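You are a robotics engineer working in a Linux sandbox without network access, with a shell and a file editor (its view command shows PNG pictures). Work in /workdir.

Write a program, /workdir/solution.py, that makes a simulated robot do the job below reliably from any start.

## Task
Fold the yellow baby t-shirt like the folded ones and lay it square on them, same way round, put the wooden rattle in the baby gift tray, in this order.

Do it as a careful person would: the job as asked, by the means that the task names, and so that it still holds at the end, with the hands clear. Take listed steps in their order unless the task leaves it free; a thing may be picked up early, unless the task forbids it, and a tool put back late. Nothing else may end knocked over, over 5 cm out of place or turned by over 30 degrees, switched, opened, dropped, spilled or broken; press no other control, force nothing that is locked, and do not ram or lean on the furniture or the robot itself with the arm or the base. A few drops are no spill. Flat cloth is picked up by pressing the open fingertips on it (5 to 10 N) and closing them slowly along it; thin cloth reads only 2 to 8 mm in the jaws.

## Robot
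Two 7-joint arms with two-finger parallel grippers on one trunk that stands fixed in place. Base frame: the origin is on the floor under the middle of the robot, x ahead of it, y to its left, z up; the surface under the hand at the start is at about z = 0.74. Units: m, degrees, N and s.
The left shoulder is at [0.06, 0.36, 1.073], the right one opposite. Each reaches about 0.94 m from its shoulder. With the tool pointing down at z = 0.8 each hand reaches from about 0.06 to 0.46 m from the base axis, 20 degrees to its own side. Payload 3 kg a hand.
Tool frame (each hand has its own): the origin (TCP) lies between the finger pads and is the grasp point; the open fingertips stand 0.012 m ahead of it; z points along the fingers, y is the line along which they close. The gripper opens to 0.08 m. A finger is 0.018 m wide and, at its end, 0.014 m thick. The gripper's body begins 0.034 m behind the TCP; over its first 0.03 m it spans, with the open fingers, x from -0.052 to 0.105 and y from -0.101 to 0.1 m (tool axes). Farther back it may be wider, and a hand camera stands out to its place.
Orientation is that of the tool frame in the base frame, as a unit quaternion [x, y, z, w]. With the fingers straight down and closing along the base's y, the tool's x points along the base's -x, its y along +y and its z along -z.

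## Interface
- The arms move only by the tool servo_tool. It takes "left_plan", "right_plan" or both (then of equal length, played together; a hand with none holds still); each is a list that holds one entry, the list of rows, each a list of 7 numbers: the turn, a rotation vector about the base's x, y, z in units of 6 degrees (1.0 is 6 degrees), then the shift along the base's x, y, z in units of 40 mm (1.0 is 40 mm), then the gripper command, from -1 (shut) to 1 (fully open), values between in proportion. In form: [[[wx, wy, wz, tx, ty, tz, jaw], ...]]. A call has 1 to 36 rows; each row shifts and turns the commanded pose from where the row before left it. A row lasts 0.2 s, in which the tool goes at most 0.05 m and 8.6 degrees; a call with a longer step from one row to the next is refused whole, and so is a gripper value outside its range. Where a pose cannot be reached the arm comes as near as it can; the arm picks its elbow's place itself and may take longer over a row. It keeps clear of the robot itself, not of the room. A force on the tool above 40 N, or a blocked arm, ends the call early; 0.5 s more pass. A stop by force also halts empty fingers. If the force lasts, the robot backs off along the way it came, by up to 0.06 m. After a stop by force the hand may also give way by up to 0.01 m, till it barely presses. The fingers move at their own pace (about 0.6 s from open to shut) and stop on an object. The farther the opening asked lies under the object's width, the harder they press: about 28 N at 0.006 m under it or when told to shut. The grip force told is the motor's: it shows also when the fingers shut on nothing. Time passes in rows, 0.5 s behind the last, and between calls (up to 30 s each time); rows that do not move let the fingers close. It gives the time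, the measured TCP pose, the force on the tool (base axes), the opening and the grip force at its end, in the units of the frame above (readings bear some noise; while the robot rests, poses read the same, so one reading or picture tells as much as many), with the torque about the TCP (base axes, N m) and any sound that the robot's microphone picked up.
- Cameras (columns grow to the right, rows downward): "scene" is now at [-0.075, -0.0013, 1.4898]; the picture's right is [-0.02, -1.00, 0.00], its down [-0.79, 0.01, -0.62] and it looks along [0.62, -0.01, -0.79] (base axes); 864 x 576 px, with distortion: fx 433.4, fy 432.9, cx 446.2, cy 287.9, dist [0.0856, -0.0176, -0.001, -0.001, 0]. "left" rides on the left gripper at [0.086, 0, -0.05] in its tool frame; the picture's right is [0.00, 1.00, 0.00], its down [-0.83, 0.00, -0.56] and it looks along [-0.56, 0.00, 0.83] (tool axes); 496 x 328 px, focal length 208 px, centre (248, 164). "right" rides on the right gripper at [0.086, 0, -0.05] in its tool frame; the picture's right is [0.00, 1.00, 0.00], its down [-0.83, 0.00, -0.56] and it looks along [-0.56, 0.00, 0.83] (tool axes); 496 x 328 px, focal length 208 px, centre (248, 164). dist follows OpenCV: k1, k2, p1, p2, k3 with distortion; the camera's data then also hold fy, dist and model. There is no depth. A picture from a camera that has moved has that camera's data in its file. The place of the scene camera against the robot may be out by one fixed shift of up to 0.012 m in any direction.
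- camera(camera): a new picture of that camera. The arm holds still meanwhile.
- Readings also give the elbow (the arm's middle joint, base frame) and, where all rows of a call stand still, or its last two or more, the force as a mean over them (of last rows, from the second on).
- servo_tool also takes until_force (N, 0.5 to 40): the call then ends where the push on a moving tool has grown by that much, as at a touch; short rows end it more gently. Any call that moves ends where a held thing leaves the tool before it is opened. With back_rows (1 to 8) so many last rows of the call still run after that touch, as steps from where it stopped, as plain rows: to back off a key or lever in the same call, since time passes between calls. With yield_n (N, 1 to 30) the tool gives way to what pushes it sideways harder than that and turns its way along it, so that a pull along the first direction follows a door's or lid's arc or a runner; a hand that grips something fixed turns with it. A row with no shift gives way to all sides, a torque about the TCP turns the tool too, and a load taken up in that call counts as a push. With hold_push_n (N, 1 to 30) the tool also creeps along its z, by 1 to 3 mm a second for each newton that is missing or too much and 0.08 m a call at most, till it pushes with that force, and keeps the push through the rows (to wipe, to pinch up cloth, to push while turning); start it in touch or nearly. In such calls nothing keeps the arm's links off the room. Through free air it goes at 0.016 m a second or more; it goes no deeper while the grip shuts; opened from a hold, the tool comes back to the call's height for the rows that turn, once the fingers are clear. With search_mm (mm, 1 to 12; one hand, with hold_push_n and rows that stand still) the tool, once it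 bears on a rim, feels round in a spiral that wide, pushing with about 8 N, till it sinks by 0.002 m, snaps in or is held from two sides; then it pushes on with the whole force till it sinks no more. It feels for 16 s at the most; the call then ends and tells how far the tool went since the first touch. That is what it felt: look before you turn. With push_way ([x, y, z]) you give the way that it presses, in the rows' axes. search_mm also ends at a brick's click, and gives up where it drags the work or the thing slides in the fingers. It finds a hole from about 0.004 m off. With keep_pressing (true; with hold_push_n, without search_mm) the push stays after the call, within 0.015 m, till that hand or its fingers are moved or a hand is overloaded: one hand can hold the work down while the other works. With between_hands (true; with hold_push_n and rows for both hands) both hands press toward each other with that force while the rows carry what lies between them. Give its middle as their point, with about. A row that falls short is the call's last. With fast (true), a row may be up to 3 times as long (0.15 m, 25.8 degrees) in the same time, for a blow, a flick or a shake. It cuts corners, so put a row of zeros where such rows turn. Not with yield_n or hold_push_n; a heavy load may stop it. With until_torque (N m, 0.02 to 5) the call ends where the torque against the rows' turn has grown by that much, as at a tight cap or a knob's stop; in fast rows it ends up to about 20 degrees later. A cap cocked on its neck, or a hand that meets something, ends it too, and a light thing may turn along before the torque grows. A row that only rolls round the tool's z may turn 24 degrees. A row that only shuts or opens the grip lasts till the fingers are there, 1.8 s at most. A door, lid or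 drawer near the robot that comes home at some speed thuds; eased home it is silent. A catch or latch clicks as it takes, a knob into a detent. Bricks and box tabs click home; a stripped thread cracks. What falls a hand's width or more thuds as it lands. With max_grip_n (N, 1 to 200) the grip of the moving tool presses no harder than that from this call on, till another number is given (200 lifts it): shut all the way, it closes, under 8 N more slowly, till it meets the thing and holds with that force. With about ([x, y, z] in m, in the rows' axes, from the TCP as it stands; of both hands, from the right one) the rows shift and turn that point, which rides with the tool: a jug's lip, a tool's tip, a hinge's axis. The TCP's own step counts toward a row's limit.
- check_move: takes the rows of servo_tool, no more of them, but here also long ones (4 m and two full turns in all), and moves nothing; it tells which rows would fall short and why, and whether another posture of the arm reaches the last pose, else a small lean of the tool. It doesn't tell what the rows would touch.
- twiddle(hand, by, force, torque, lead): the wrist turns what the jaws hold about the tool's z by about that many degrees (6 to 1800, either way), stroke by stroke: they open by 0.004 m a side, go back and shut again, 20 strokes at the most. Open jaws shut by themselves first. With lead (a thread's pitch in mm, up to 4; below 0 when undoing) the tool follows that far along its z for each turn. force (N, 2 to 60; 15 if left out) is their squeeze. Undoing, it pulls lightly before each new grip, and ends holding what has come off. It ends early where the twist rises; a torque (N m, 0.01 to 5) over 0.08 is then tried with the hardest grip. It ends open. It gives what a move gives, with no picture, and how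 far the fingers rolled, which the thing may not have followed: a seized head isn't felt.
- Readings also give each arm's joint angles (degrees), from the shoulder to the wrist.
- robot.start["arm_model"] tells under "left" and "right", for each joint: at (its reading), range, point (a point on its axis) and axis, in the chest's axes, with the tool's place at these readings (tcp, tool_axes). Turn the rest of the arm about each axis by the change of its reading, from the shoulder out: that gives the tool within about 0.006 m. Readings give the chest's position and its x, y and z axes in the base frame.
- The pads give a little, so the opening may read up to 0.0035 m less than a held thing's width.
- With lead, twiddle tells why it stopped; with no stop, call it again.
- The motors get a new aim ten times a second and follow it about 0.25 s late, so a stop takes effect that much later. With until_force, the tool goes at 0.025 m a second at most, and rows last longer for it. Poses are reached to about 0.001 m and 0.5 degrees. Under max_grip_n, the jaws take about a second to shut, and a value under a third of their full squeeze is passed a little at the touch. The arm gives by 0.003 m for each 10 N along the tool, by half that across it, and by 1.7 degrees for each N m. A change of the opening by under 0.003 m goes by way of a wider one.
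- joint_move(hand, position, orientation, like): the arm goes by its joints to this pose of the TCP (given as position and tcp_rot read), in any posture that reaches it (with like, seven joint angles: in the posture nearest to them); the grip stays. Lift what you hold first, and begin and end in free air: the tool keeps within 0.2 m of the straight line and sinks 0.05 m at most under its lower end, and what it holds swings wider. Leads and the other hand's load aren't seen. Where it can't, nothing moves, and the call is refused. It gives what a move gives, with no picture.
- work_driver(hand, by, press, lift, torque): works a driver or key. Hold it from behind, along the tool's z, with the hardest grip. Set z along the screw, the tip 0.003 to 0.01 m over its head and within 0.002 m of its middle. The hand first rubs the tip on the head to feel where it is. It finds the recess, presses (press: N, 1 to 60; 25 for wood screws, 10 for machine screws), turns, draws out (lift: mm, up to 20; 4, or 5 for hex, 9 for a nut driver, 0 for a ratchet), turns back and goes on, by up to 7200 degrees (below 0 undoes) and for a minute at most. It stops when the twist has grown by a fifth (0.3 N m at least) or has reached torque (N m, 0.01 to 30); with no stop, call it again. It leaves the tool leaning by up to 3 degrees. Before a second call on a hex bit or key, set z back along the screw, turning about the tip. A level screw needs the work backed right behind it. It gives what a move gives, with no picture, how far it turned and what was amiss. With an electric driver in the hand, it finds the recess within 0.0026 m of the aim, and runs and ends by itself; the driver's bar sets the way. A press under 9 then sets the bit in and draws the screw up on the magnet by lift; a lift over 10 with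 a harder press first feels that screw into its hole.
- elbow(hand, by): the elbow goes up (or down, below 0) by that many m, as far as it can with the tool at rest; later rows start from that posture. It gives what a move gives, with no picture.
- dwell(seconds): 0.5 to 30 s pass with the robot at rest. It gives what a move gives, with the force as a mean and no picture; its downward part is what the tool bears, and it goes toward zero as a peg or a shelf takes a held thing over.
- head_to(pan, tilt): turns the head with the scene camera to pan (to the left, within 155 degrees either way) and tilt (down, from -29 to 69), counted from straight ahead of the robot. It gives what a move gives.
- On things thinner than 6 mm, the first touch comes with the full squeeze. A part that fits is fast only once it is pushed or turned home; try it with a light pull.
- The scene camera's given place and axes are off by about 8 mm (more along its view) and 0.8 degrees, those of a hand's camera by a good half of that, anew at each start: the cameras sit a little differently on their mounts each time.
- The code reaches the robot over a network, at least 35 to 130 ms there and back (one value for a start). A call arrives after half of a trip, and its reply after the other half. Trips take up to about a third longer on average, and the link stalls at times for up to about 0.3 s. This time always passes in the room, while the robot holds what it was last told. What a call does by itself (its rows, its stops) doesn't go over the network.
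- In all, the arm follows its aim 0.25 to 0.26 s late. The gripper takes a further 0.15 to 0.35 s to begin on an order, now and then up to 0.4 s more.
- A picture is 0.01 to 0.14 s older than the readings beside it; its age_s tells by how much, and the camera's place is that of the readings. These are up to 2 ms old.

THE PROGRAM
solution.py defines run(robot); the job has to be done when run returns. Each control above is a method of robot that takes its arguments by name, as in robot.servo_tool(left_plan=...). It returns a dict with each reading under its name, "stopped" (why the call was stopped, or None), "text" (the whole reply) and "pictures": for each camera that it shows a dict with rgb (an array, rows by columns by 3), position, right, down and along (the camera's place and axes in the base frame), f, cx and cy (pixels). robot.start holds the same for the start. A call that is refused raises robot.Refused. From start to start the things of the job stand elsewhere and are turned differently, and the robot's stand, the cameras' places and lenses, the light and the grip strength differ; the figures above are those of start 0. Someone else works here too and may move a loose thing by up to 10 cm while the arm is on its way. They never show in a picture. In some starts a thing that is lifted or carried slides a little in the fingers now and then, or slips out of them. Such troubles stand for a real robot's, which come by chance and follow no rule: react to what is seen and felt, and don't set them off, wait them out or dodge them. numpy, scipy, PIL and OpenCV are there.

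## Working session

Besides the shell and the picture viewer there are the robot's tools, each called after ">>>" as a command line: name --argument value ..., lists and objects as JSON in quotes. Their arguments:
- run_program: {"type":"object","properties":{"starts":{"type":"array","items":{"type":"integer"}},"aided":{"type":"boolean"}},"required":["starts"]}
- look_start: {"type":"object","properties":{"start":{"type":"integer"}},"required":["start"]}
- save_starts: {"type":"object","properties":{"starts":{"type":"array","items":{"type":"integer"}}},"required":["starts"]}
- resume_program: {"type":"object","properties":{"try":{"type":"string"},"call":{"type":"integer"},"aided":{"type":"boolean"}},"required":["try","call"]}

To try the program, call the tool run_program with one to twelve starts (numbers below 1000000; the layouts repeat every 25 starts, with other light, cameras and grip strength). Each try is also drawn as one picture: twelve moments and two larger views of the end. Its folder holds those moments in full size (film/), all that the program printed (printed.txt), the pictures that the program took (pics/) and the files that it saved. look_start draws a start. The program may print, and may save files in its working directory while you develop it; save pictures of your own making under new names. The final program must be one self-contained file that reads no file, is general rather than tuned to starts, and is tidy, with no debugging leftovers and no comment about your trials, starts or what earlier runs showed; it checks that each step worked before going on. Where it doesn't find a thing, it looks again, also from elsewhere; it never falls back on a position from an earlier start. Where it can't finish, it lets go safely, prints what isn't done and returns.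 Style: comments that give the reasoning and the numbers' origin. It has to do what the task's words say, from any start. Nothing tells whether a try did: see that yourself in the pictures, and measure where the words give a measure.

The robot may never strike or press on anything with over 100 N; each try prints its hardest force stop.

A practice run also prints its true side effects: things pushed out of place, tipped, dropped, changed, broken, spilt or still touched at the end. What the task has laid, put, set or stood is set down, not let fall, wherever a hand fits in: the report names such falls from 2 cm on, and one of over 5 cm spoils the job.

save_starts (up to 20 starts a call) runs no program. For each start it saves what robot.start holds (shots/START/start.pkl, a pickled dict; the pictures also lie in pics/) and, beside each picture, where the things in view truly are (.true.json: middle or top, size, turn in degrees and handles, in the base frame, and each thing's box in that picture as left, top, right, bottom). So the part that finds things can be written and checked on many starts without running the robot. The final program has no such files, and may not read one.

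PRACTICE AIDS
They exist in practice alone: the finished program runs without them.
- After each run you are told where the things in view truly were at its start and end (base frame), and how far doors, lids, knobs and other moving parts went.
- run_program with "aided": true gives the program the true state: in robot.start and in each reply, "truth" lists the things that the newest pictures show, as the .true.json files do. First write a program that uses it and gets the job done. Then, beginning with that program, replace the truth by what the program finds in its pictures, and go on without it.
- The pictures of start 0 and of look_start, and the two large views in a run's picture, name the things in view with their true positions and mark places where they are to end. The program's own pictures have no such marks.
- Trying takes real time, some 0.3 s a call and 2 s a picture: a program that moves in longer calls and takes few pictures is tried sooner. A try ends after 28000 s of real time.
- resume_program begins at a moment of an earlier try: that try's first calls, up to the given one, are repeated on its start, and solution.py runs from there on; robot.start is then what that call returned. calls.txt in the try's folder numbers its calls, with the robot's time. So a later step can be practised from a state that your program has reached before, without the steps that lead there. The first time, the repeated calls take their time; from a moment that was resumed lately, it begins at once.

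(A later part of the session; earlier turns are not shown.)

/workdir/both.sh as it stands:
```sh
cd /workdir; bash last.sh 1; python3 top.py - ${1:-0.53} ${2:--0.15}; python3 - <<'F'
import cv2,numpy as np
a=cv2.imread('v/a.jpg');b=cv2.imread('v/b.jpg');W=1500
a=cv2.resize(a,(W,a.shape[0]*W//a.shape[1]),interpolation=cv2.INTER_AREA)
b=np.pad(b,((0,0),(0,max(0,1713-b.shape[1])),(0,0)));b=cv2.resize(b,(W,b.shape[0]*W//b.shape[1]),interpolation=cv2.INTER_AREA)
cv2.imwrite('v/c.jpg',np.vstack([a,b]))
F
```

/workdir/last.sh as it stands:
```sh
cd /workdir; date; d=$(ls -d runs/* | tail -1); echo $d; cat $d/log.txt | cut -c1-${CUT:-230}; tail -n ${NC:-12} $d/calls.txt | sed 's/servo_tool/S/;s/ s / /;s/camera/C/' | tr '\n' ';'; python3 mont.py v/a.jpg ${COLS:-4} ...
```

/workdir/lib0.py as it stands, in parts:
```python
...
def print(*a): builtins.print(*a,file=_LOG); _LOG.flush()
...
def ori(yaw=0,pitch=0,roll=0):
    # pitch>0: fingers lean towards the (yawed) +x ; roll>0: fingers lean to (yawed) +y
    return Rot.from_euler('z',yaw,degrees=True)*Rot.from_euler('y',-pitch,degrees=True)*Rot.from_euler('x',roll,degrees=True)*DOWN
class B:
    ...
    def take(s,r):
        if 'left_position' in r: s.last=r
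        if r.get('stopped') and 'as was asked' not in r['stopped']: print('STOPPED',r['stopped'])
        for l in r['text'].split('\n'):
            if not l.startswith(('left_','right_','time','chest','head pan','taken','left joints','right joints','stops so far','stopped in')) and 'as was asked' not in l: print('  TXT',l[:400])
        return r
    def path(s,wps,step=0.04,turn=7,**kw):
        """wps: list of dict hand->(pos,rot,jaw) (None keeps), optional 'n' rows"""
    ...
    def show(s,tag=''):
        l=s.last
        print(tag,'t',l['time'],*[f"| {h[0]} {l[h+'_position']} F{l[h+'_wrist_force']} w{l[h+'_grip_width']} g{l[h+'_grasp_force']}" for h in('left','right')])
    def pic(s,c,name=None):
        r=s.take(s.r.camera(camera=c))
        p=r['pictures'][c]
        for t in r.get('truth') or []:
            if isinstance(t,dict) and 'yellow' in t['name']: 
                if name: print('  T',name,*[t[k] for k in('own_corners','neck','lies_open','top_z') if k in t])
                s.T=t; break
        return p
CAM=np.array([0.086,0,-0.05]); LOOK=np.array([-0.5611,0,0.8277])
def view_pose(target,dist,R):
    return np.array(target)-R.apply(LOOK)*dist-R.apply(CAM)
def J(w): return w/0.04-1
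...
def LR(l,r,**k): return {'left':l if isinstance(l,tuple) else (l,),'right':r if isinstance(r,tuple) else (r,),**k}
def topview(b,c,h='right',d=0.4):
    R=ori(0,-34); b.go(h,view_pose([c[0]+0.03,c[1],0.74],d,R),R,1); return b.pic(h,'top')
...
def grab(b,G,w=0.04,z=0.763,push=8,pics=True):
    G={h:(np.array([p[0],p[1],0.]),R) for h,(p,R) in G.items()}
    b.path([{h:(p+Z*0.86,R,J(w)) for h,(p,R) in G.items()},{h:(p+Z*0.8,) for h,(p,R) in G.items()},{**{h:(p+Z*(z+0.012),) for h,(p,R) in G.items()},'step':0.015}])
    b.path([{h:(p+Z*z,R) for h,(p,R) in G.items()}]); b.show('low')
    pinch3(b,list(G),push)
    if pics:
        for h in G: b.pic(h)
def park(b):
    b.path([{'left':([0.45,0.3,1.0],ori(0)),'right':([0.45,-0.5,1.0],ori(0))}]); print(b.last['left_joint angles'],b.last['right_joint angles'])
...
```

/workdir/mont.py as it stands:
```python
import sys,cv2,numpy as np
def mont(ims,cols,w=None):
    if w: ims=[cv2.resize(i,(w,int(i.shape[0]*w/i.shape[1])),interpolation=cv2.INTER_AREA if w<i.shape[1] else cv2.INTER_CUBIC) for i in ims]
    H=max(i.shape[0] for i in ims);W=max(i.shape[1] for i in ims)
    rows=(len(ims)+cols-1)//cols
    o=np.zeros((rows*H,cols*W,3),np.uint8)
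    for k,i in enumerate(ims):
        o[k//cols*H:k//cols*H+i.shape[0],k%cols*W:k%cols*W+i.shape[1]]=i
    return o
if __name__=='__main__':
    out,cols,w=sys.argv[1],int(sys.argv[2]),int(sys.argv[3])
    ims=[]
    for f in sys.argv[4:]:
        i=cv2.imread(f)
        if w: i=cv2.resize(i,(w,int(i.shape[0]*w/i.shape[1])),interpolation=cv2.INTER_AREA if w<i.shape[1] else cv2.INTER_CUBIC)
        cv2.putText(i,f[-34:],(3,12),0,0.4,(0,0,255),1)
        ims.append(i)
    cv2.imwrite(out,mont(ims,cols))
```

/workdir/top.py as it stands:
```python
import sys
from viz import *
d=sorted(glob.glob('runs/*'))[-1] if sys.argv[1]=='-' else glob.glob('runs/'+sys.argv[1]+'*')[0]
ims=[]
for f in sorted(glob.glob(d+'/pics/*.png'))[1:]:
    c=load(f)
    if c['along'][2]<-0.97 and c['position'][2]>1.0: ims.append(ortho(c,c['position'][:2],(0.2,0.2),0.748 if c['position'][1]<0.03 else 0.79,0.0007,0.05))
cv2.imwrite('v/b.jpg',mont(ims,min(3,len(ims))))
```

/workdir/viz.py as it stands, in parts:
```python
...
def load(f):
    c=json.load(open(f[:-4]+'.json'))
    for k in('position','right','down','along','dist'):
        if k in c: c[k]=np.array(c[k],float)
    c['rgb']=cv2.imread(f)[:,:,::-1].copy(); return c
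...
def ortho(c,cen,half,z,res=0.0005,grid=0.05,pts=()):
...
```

View /workdir/v/c.jpg

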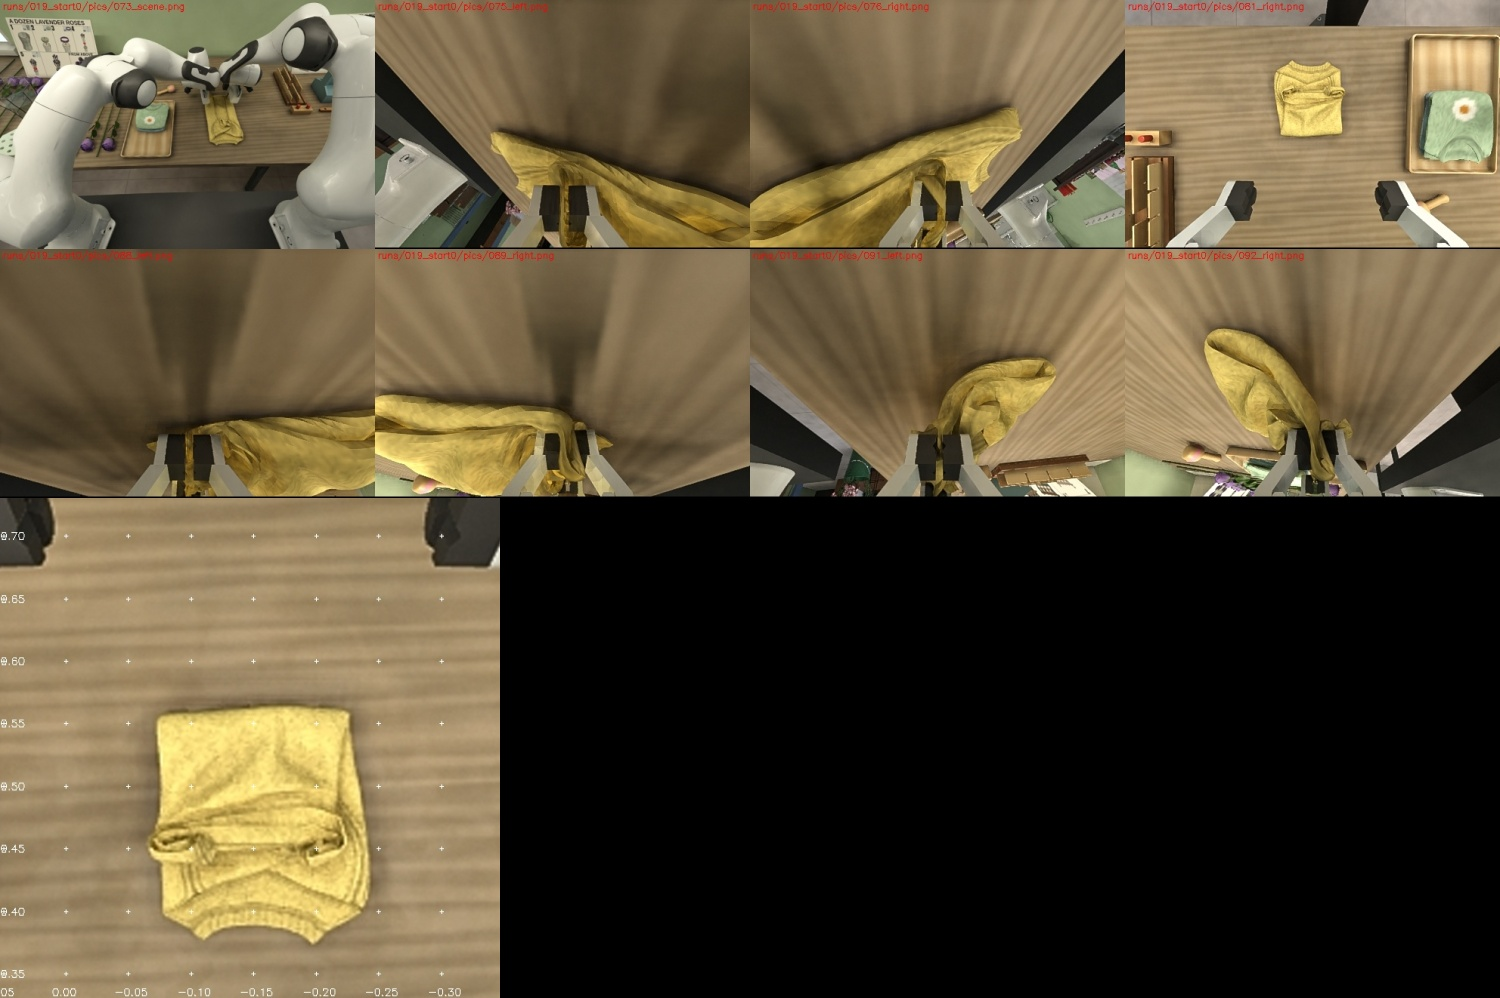

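```bash
cd /workdir; sed -n 43,52p runs/017_start0/calls.txt | tr '\n' ';'; python3 - <<'E'
import pickle
s=pickle.load(open('shots/0/start.pkl','rb'))
print(s['arm_model'])
E
cat > e18.py <<'E'
def run(robot):
    b=B(robot)
    t0=time.time()
    o=np.array([0.361,-0.146]);a=0;u=np.array([1.,0]);v=np.array([0,1.])
    P=lambda s,t:o+u*s+v*t
    P3=lambda s,t,z:np.array([*(o+u*s+v*t),z])
    RL=lambda l:ori(a-90,12,l); RR=lambda l:ori(a+90,12,-l)
    W=lambda s,z,l=0,st=0.025,h=0.063:LR((P3(s,h,z),RL(l)),(P3(s,-h,z),RR(l)),step=st)
    b.path([W(0.25,0.92,h=0.2,st=0.04)])
    grab(b,{'left':(P(0.331,0.064),RL(0)),'right':(P(0.331,-0.064),RR(0))},w=0.03)
    b.path([W(0.31,0.79,-5),W(0.25,0.84,0),W(0.18,0.84,15),W(0.09,0.785,22),W(0.07,0.778,22)]); b.show('over'); b.pic('left','over');b.pic('right')
    print(b.last['left_joint angles'],b.last['right_joint angles'])
    b.path([LR((None,None,J(0.02)),(None,None,J(0.02))),{'left':(),'n':1},W(0.04,0.785,22,0.015),W(0.04,0.86,10),W(0.1,0.95,0,0.04,0.22)])
    park(b)
    topview(b,[0.5,-0.15])
    print(time.time()-t0)
E
cat lib0.py e18.py > solution.py
```

```text
43 97.6 s servo_tool;44 100.4 s servo_tool;45 100.6 s camera;46 104.9 s servo_tool;47 108.1 s servo_tool;48 109.6 s servo_tool;49 112.2 s servo_tool;50 112.3 s camera;51 112.4 s camera;52 112.6 s camera;{'left': {'at': [4.41, -2.56, 2.7, 123.46, 0.14, 59.09, 7.02], 'range': [[-164.0, 164.0], [-99.0, 99.0], [-164.0, 164.0], [6.0, 174.0], [-164.0, 164.0], [-33.0, 179.0], [-209.0, 119.0]], 'point': [[0.06, 0.36, 0.0], [0.06, 0.36, 0.0], [0.0459, 0.3611, 0.3157], [0.1277, 0.3509, 0.3194], [0.4967, 0.3051, 0.1929], [0.4967, 0.3051, 0.1929], [0.5841, 0.2943, 0.0859]], 'axis': [[0.0, 0.0, -1.0], [0.077, 0.997, 0.0], [0.0445, -0.0034, -0.999], [0.1238, 0.9923, 0.0021],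 [-0.8515, 0.1052, 0.5136], [0.1226, 0.9925, 0.0], [-0.0001, 0.0, 1.0]], 'slides': [False, False, False, False, False, False, False], 'tcp': [0.5841, 0.2943, -0.0141], 'tool_axes': [[-1.0, 0.0005, -0.0001], [0.0005, 1.0, 0.0], [0.0001, 0.0, -1.0]]}, 'right': {'at': [7.12, 0.35, 5.27, 130.66, -0.05, 48.99, 12.44], 'range': [[-164.0, 164.0], [-99.0, 99.0], [-164.0, 164.0], [6.0, 174.0], [-164.0, 164.0], [-33.0, 179.0], [-209.0, 119.0]], 'point': [[0.06, -0.36, 0.0], [0.06, -0.36, 0.0], [0.0619, -0.3598, 0.316], [0.1425, -0.3421, 0.3155], [0.4784, -0.2682, 0.1258], [0.4784, -0.2682, 0.1258], [0.5643, -0.2492, 0.0188]], 'axis': [[0.0, 0.0, 1.0], [-0.1239, 0.9923, 0.0], [0.0061, 0.0008, 1.0], [-0.2146, 0.9767, 0.0006], [0.7369, 0.1623, -0.6562], [-0.2151, 0.9766, -0.0001], [0.0, -0.0001, -1.0]], 'slides': [False, False, False, False, False, False, False], 'tcp': [0.5643, -0.2493, -0.0812], 'tool_axes': [[-1.0, 0.0003, 0.0], [0.0003, 1.0, -0.0001], [0.0, -0.0001, -1.0]]}}
```

>>> resume_program --try "runs/017_start0" --call 45 --aided true

```text
start 0: the program ran to its end; ended at 131 s after 13 calls; force stops 0; side effects: none; picture: runs/020_start0/film.png
truly, at the start (base frame, m): yellow baby t-shirt middle [0.489, -0.143, 0.761], its own corners (two of the hem, then the upper outer ends) [[0.415, -0.211, 0.742], [0.467, -0.204, 0.761], [0.567, -0.237, 0.743], [0.467, -0.045, 0.741]], the middle of its top edge [0.569, -0.186, 0.748], 26% lying open; wooden rattle middle [0.734, 0.141, 0.76], turned -70.0 degrees; tray top [0.482, 0.197, 0.745], turned -91.0 degrees; folded baby t-shirt middle [0.537, 0.195, 0.775], turned -90.0 degrees; long lavender rose middle [0.696, 0.368, 0.754], turned 180.0 degrees; folded baby t-shirt middle [0.537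, 0.194, 0.755], turned -91.0 degrees; short lavender rose middle [0.574, 0.412, 0.754], turned 0.0 degrees; long lavender rose middle [0.696, 0.457, 0.754], turned 180.0 degrees; baby gift tray middle [0.482, 0.197, 0.751], turned -91.0 degrees; handle peg middle [0.565, -0.531, 0.771], turned -90.0 degrees; short lavender rose middle [0.574, 0.502, 0.754], turned 0.0 degrees; peg block middle [0.565, -0.555, 0.757], turned -90.0 degrees; handle peg middle [0.565, -0.579, 0.771], turned -90.0 degrees; short divider middle [0.675, -0.555, 0.768], turned 0.0 degrees; long divider middle [0.75, -0.519, 0.768], turned 0.0 degrees; short lavender rose middle [0.575, 0.562, 0.754], turned 0.0 degrees
truly, at the end (base frame, m): yellow baby t-shirt middle [0.464, -0.151, 0.752], its own corners (two of the hem, then the upper outer ends) [[0.417, -0.11, 0.769], [0.433, -0.194, 0.77], [0.43, -0.138, 0.753], [0.43, -0.178, 0.774]], the middle of its top edge [0.359, -0.149, 0.742], 32% lying open; wooden rattle middle [0.734, 0.141, 0.76], turned -70.0 degrees; tray top [0.482, 0.197, 0.745], turned -91.0 degrees; folded baby t-shirt middle [0.537, 0.195, 0.775], turned -90.0 degrees; long lavender rose middle [0.696, 0.368, 0.754], turned 180.0 degrees; baby gift tray middle [0.482, 0.197, 0.751], turned -91.0 degrees; folded baby t-shirt middle [0.537, 0.194, 0.755], turned -91.0 degrees; long lavender rose middle [0.696, 0.457, 0.754], turned 180.0 degrees; short lavender rose middle [0.574, 0.412, 0.754], turned 0.0 degrees; short lavender rose middle [0.574, 0.502, 0.754], turned 0.0 degrees; short lavender rose middle [0.575, 0.562, 0.754], turned 0.0 degrees
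```

```bash
cd /workdir; bash both.sh
```

```text
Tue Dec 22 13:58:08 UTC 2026
runs/020_start0
low t 107.7 | l [0.6903, -0.0818, 0.763] F[-0.6, 0.4, -0.4] w0.0304 g0.1 | r [0.6917, -0.2107, 0.7625] F[0.5, 0.4, 0.1] w0.0305 g0.0
pinched t 110.3 | l [0.6913, -0.0839, 0.7569] F[-0.7, 1.3, 6.7] w0.0038 g28.0 | r [0.6922, -0.2091, 0.7574] F[-2.0, -1.7, 7.2] w0.003 g27.8
over t 115.5 | l [0.4315, -0.084, 0.7737] F[0.3, -0.7, 0.8] w0.0038 g27.7 | r [0.4292, -0.2084, 0.7733] F[0.2, 0.7, 0.5] w0.0026 g28.0
  T over [[0.439, -0.101, 0.777], [0.443, -0.194, 0.768], [0.43, -0.138, 0.753], [0.428, -0.179, 0.771]] [0.36, -0.149, 0.742] 0.31 0.781
[74.7, 37.6, -21.5, 131.4, 2.3, -8.0, -29.8] [-53.3, 41.6, 55.0, 148.4, -132.7, 23.8, 31.9]
[13.9, -20.9, -5.1, 151.7, -2.1, 49.4, 10.8] [-134.6, 36.7, 116.9, 145.9, -38.5, 59.5, 10.1]
  T top [[0.417, -0.11, 0.769], [0.433, -0.194, 0.77], [0.43, -0.138, 0.753], [0.43, -0.178, 0.774]] [0.359, -0.149, 0.742] 0.32 0.778
76.1011860370636
47 106.8 S;48 107.7 S;49 110.3 S;50 110.4 C;51 110.5 C;52 115.5 S;53 115.6 C;54 115.7 C;55 124.1 S;56 127.3 S;57 130.7 S;58 130.8 C;
```

View /workdir/v/c.jpg

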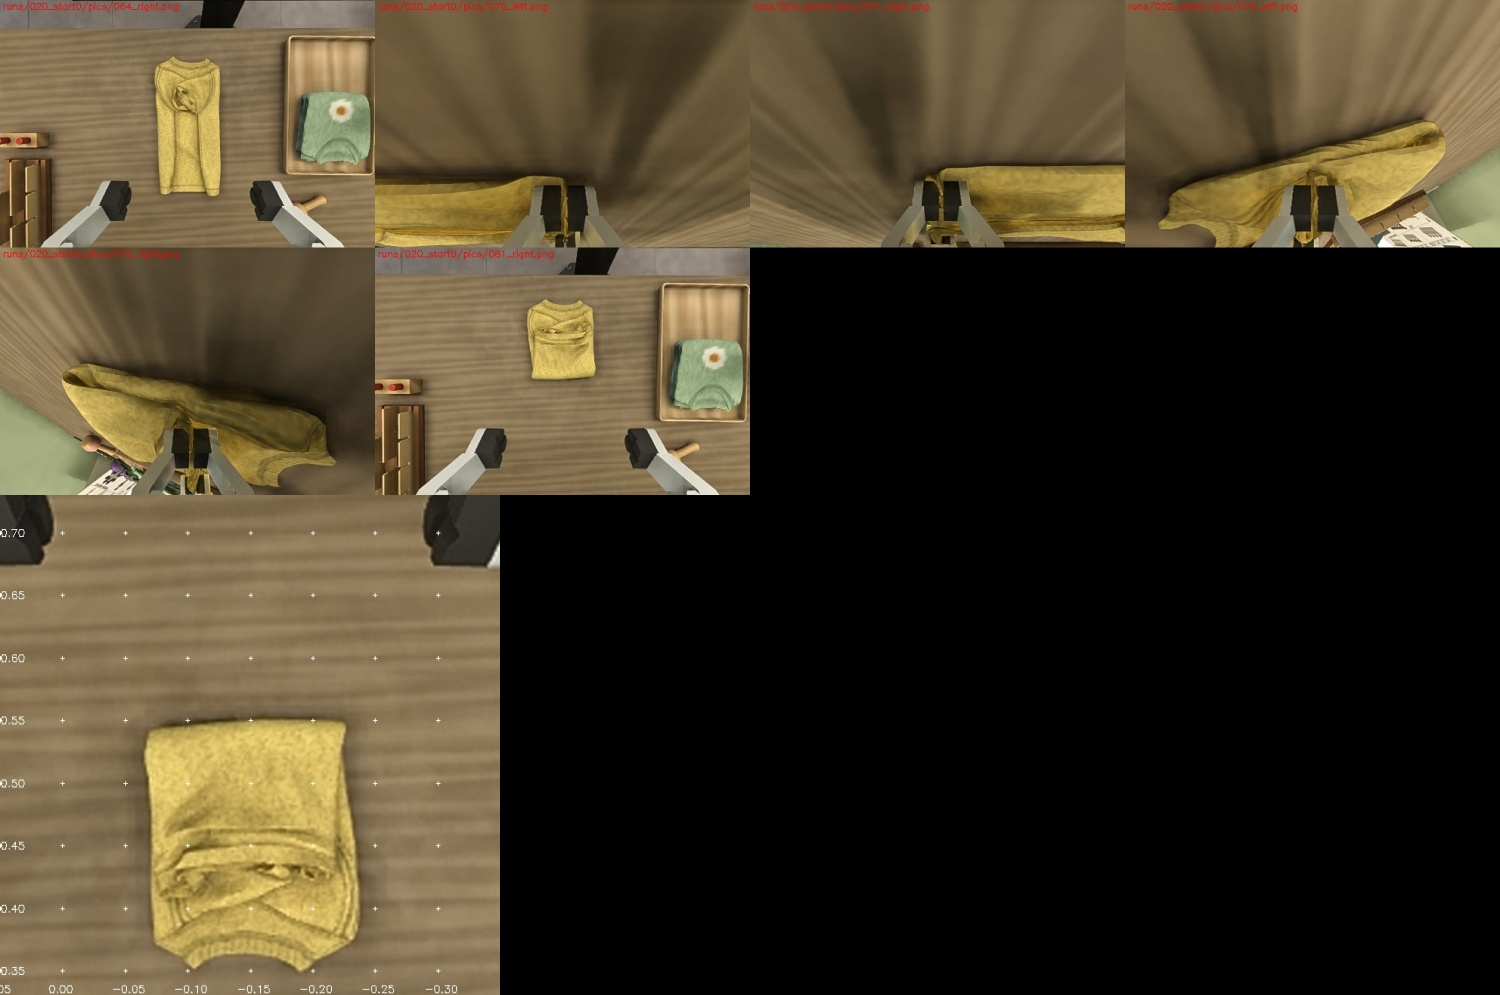

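```bash
cd /workdir; cat > e19.py <<'E'
def run(robot):
    b=B(robot)
    t0=time.time()
    b.take(robot.joint_move(hand='right',position=[0.45,-0.4,1.05],orientation=[0,1,0,0],like=[0,-15,0,145,0,50,0])); b.show('reset'); print(b.last['right_joint angles'])
    o=np.array([0.352,-0.148]);a=0;u=np.array([1.,0]);v=np.array([0,1.])
    P=lambda s,t:o+u*s+v*t
    P3=lambda s,t,z:np.array([*(o+u*s+v*t),z])
    RL=lambda l:ori(a-90,10,l); RR=lambda l:ori(a+90,10,-l)
    W=lambda s,z,l=0,st=0.025,h=0.063:LR((P3(s,h,z),RL(l)),(P3(s,-h,z),RR(l)),step=st)
    b.path([W(0.15,0.92,h=0.2,st=0.04)])
    grab(b,{'left':(P(0.187,0.064),RL(0)),'right':(P(0.189,-0.064),RR(0))},w=0.036,z=0.766)
    b.path([W(0.17,0.80),W(0.08,0.93),W(0.06,1.02)]); b.show('up'); b.pic('scene','up'); b.pic('left'); b.pic('right')
    o=np.array([0.537,0.195])
    b.path([W(0.09,1.02,5)]); b.pic('scene','above')
    b.path([W(0.085,0.985,5),W(0.04,0.94,5),W(-0.05,0.84,5),W(-0.075,0.81,5,0.015)]); b.show('laid'); b.pic('scene','laid'); b.pic('left'); b.pic('right')
    print(b.last['left_joint angles'],b.last['right_joint angles'])
    b.path([LR((None,None,J(0.03)),(None,None,J(0.03))),{'left':(),'n':1},W(-0.09,0.82,5,0.01),W(-0.09,0.87,0),W(-0.05,0.98,0,0.04,0.15)])
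    park(b)
    topview(b,[0.5,0.195],'left')
    print(time.time()-t0)
E
cat lib0.py e19.py > solution.py
```

```text
(no output)
```

>>> resume_program --try "runs/020_start0" --call 58 --aided true

```text
start 0: the program ran to its end; ended at 166 s after 21 calls; force stops 0; side effects: none; picture: runs/021_start0/film.png
truly, at the start (base frame, m): yellow baby t-shirt middle [0.489, -0.143, 0.761], its own corners (two of the hem, then the upper outer ends) [[0.415, -0.211, 0.742], [0.467, -0.204, 0.761], [0.567, -0.237, 0.743], [0.467, -0.045, 0.741]], the middle of its top edge [0.569, -0.186, 0.748], 26% lying open; wooden rattle middle [0.734, 0.141, 0.76], turned -70.0 degrees; tray top [0.482, 0.197, 0.745], turned -91.0 degrees; folded baby t-shirt middle [0.537, 0.195, 0.775], turned -90.0 degrees; long lavender rose middle [0.696, 0.368, 0.754], turned 180.0 degrees; folded baby t-shirt middle [0.537, 0.194, 0.755], turned -91.0 degrees; short lavender rose middle [0.574, 0.412, 0.754], turned 0.0 degrees; long lavender rose middle [0.696, 0.457, 0.754], turned 180.0 degrees; baby gift tray middle [0.482, 0.197, 0.751], turned -91.0 degrees; handle peg middle [0.565, -0.531, 0.771], turned -90.0 degrees; short lavender rose middle [0.574, 0.502, 0.754], turned 0.0 degrees; peg block middle [0.565, -0.555, 0.757], turned -90.0 degrees; handle peg middle [0.565, -0.579, 0.771], turned -90.0 degrees; short divider middle [0.675, -0.555, 0.768], turned 0.0 degrees; long divider middle [0.75, -0.519, 0.768], turned 0.0 degrees; short lavender rose middle [0.575, 0.562, 0.754], turned 0.0 degrees
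truly, at the end (base frame, m): yellow baby t-shirt middle [0.529, 0.193, 0.798], its own corners (two of the hem, then the upper outer ends) [[0.544, 0.252, 0.787], [0.54, 0.146, 0.788], [0.584, 0.205, 0.793], [0.557, 0.171, 0.786]], the middle of its top edge [0.633, 0.193, 0.766], 34% lying open; wooden rattle middle [0.734, 0.141, 0.76], turned -70.0 degrees; handle peg middle [0.565, -0.531, 0.771], turned -90.0 degrees; handle peg middle [0.565, -0.579, 0.771], turned -90.0 degrees; peg block middle [0.565, -0.555, 0.757], turned -90.0 degrees; folded baby t-shirt middle [0.537, 0.195, 0.775], turned -90.0 degrees; folded baby t-shirt middle [0.537, 0.194, 0.755], turned -91.0 degrees; baby gift tray middle [0.482, 0.197, 0.751], turned -91.0 degrees; short divider middle [0.675, -0.555, 0.768], turned 0.0 degrees; long lavender rose middle [0.696, 0.368, 0.754], turned 180.0 degrees; short lavender rose middle [0.574, 0.412, 0.754], turned 0.0 degrees; long divider middle [0.75, -0.519, 0.768], turned 0.0 degrees; short divider middle [0.75, -0.591, 0.768], turned 0.0 degrees; long lavender rose middle [0.696, 0.457, 0.754], turned 180.0 degrees; divider stand middle [0.75, -0.555, 0.749], turned 0.0 degrees; short lavender rose middle [0.574, 0.502, 0.754], turned 0.0 degrees
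```

```bash
cd /workdir; bash both.sh
```

```text
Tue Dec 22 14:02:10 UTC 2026
runs/021_start0
reset t 135.9 | l [0.4513, 0.2982, 1.0014] F[0.6, -1.0, 0.3] w0.0208 g0.1 | r [0.4495, -0.3997, 1.0497] F[1.1, -0.4, 0.5] w0.0798 g0.0
[-5.3, -26.1, -0.5, 148.6, -0.3, 57.5, -5.4]
low t 142.7 | l [0.5385, -0.0838, 0.7667] F[-0.4, -0.2, 1.2] w0.0365 g0.0 | r [0.5408, -0.2126, 0.7665] F[0.4, 0.5, 0.2] w0.0364 g0.1
pinched t 145.4 | l [0.5391, -0.0854, 0.7603] F[-0.2, 1.6, 8.6] w0.0046 g27.9 | r [0.5411, -0.2109, 0.7601] F[-1.1, 0.0, 7.6] w0.0064 g28.2
up t 149.0 | l [0.4107, -0.0861, 1.0147] F[0.1, -1.0, 0.1] w0.0043 g28.2 | r [0.4112, -0.2115, 1.017] F[0.1, -0.1, 0.4] w0.0059 g27.7
  T up [[0.389, -0.096, 0.878], [0.393, -0.198, 0.895], [0.408, -0.136, 0.876], [0.384, -0.18, 0.872]] [0.42, -0.155, 0.81] 0.1 1.019
  T above [[0.61, 0.249, 0.882], [0.614, 0.149, 0.899], [0.63, 0.212, 0.88], [0.607, 0.168, 0.876]] [0.647, 0.192, 0.815] 0.11 1.023
laid t 157.0 | l [0.4608, 0.2585, 0.8111] F[0.7, -0.1, 2.3] w0.0042 g27.3 | r [0.4614, 0.1307, 0.8102] F[-0.2, 0.5, 2.2] w0.0059 g27.7
  T laid [[0.543, 0.252, 0.787], [0.538, 0.144, 0.791], [0.581, 0.206, 0.796], [0.556, 0.171, 0.786]] [0.634, 0.192, 0.771] 0.33 0.819
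[3.9, 12.0, 13.9, 154.5, 38.8, 7.8, -110.6] [43.0, 34.4, 7.2, 116.1, -4.0, 18.8, -37.8]
[-13.8, -22.8, 23.3, 152.0, 11.6, 49.3, 0.4] [-10.3, -17.2, -9.5, 149.1, -3.3, 48.3, -17.3]
  T top [[0.544, 0.252, 0.787], [0.54, 0.146, 0.788], [0.584, 0.205, 0.793], [0.557, 0.171, 0.786]] [0.633, 0.193, 0.766] 0.34 0.821
118.53740501403809
68 149.4 C;69 149.5 C;70 153.5 S;71 153.6 C;72 157.0 S;73 157.1 C;74 157.2 C;75 157.3 C;76 160.6 S;77 164.2 S;78 165.8 S;79 165.9 C;
```

View /workdir/v/c.jpg

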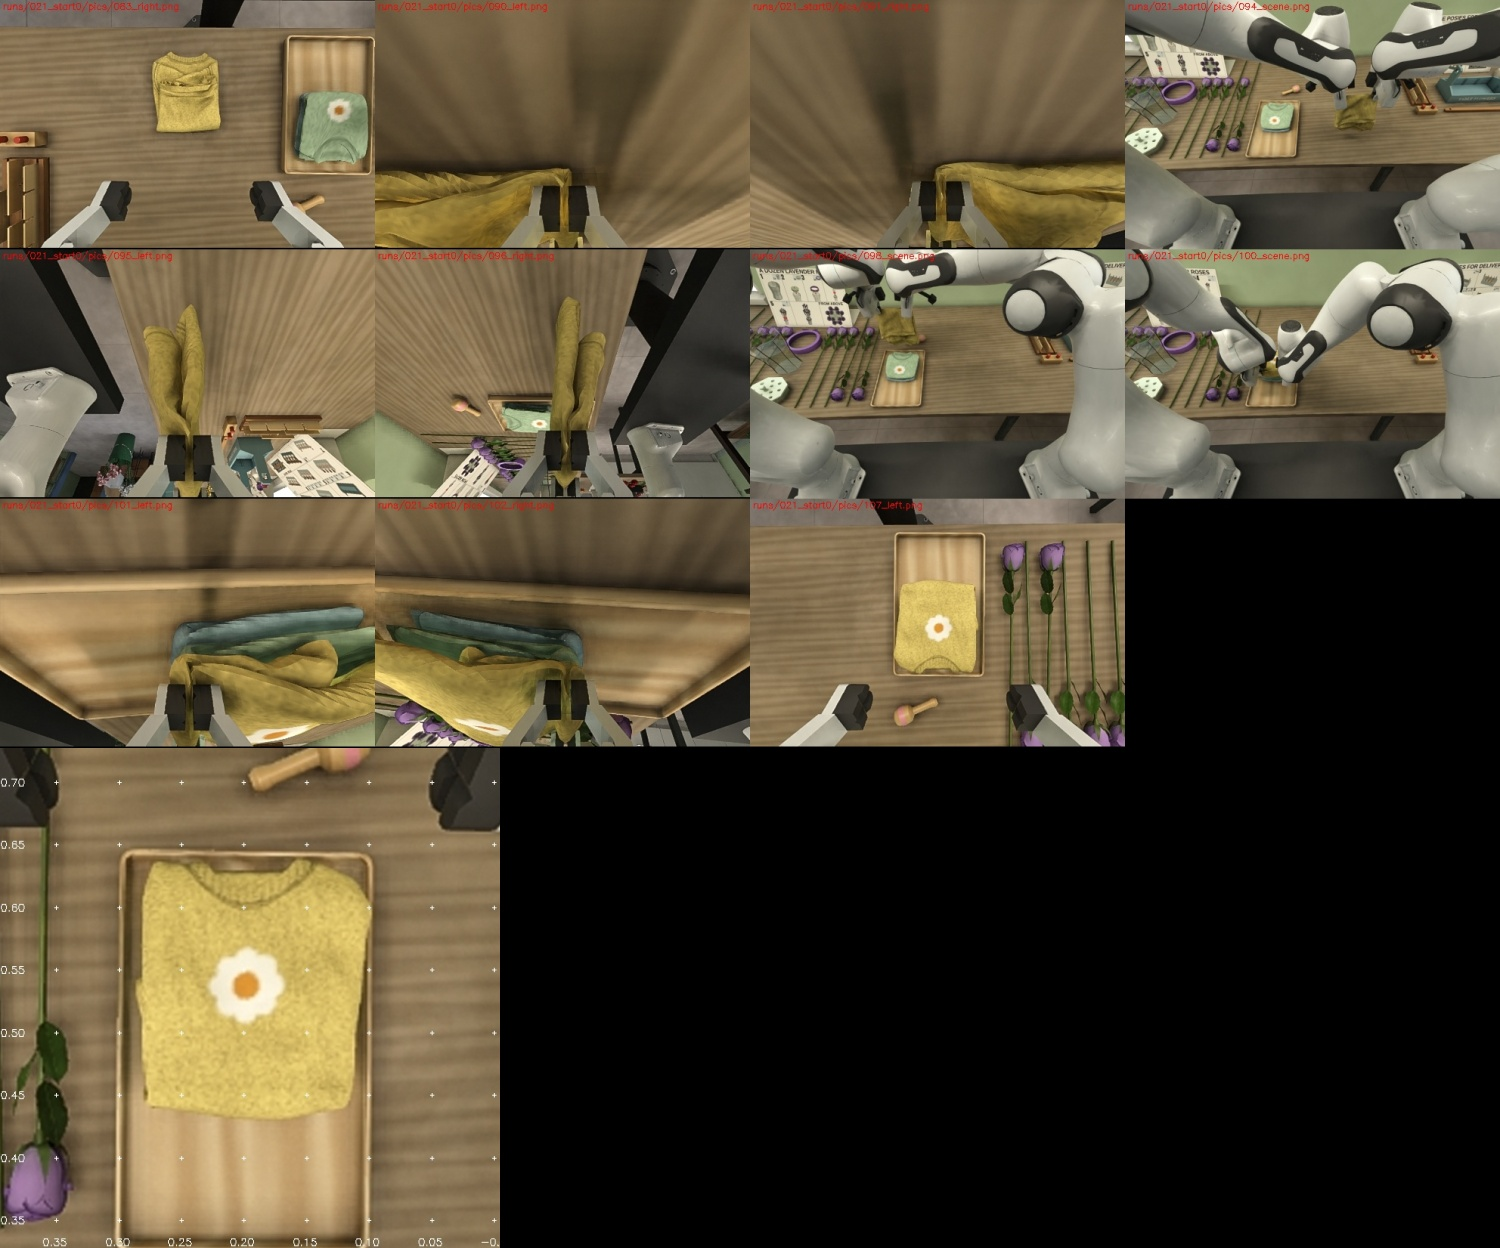

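```bash
cd /workdir; cat > t2.py <<'E'
from viz import *
ims=[]
for s in range(15):
    c=load(f'shots/{s}/pics/000_scene.png'); im=ortho(c,(0.55,-0.1),(0.4,0.62),0.75,0.0025,0); cv2.putText(im,str(s),(5,20),0,0.7,(0,0,255),2); ims.append(im)
cv2.imwrite('v/b.jpg',mont(ims,4))
print(cv2.__version__)
E
python3 t2.py
```

```text
4.12.0
```

View /workdir/v/b.jpg

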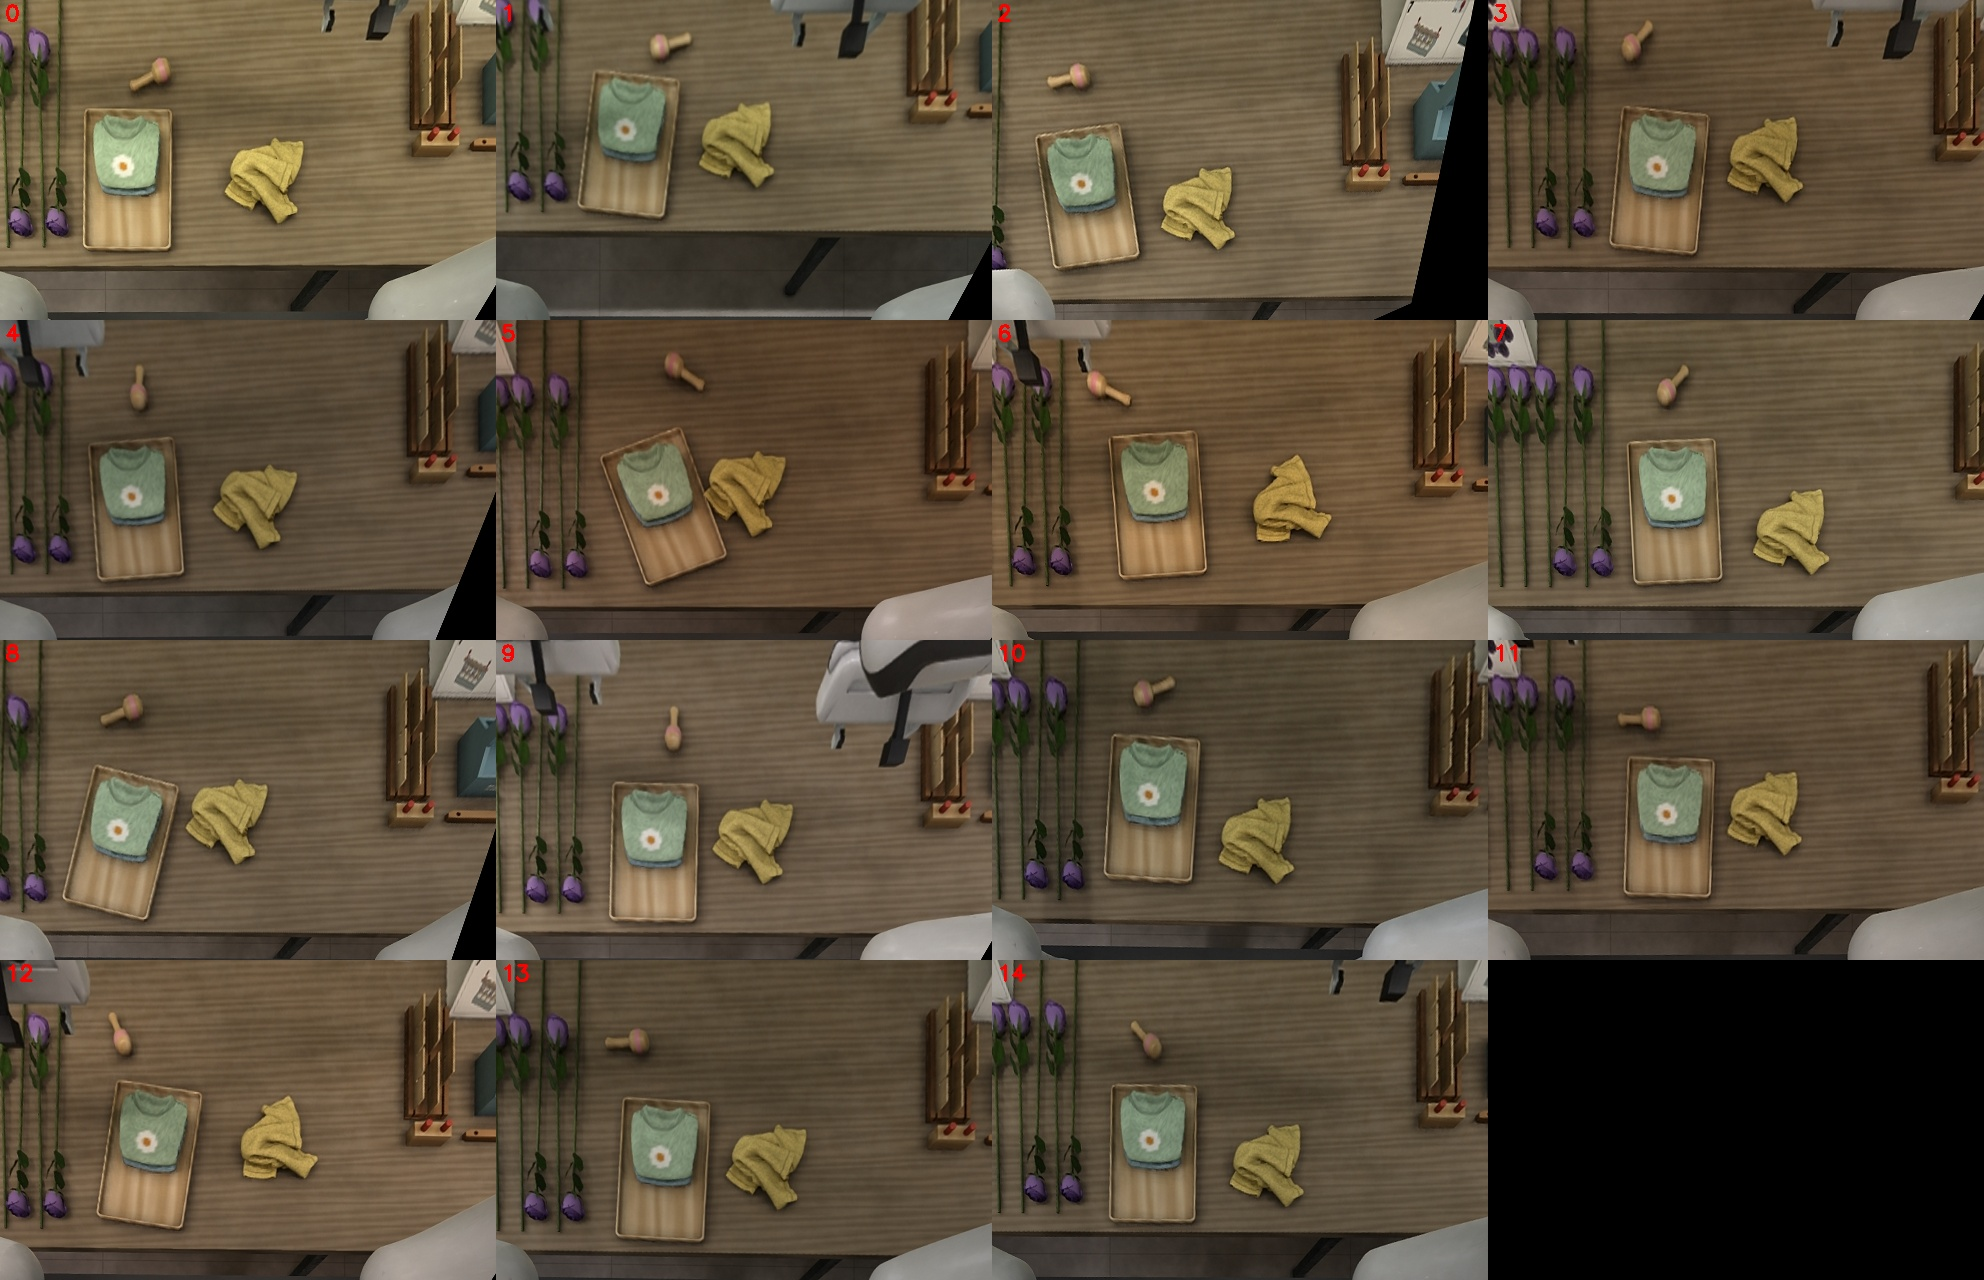

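```bash
cd /workdir; cat > e20.py <<'E'
def run(robot):
    b=B(robot); t0=time.time(); D={}
    T=robot.start['truth']; D['truth']=T
    def at(c,R): return (np.array(c)-R.apply(CAM),R,1)
    for k,(y,p) in enumerate([(0,-34),(60,-34),(-60,-34),(0,-4)]):
        R=ori(y,p); b.path([LR(at([0.45,0.28,1.14],R),at([0.45,-0.28,1.14],R))]); print(b.last['left_joint angles'],b.last['right_joint angles'])
        for h in('left','right'): D[h,k]=b.pic(h)
    park(b); r=robot.camera(camera='scene'); D['scene']=r['pictures']['scene']; T=D['truth']=r['truth']
    f=lambda n:np.array([t for t in T if n in t['name']][0]['centre'])
    R=ori(0,-34); s=f('yellow'); b.path([{'right':at([s[0],s[1],1.06],R)}]); D['heap']=b.pic('right'); park(b)
    s=f('folded'); b.path([{'left':at([s[0]-0.02,s[1],1.08],R)}]); D['stack']=b.pic('left')
    s=f('rattle'); R=ori(0,5); b.path([{'left':(view_pose(s,0.25,R),R)}]); r=robot.camera(camera='left'); D['rattle']=r['pictures']['left']; D['truth2']=r['truth']
    pickle.dump(D,open('data.pkl','wb')); print(time.time()-t0)
E
cat lib0.py e20.py > solution.py
```

```text
(no output)
```

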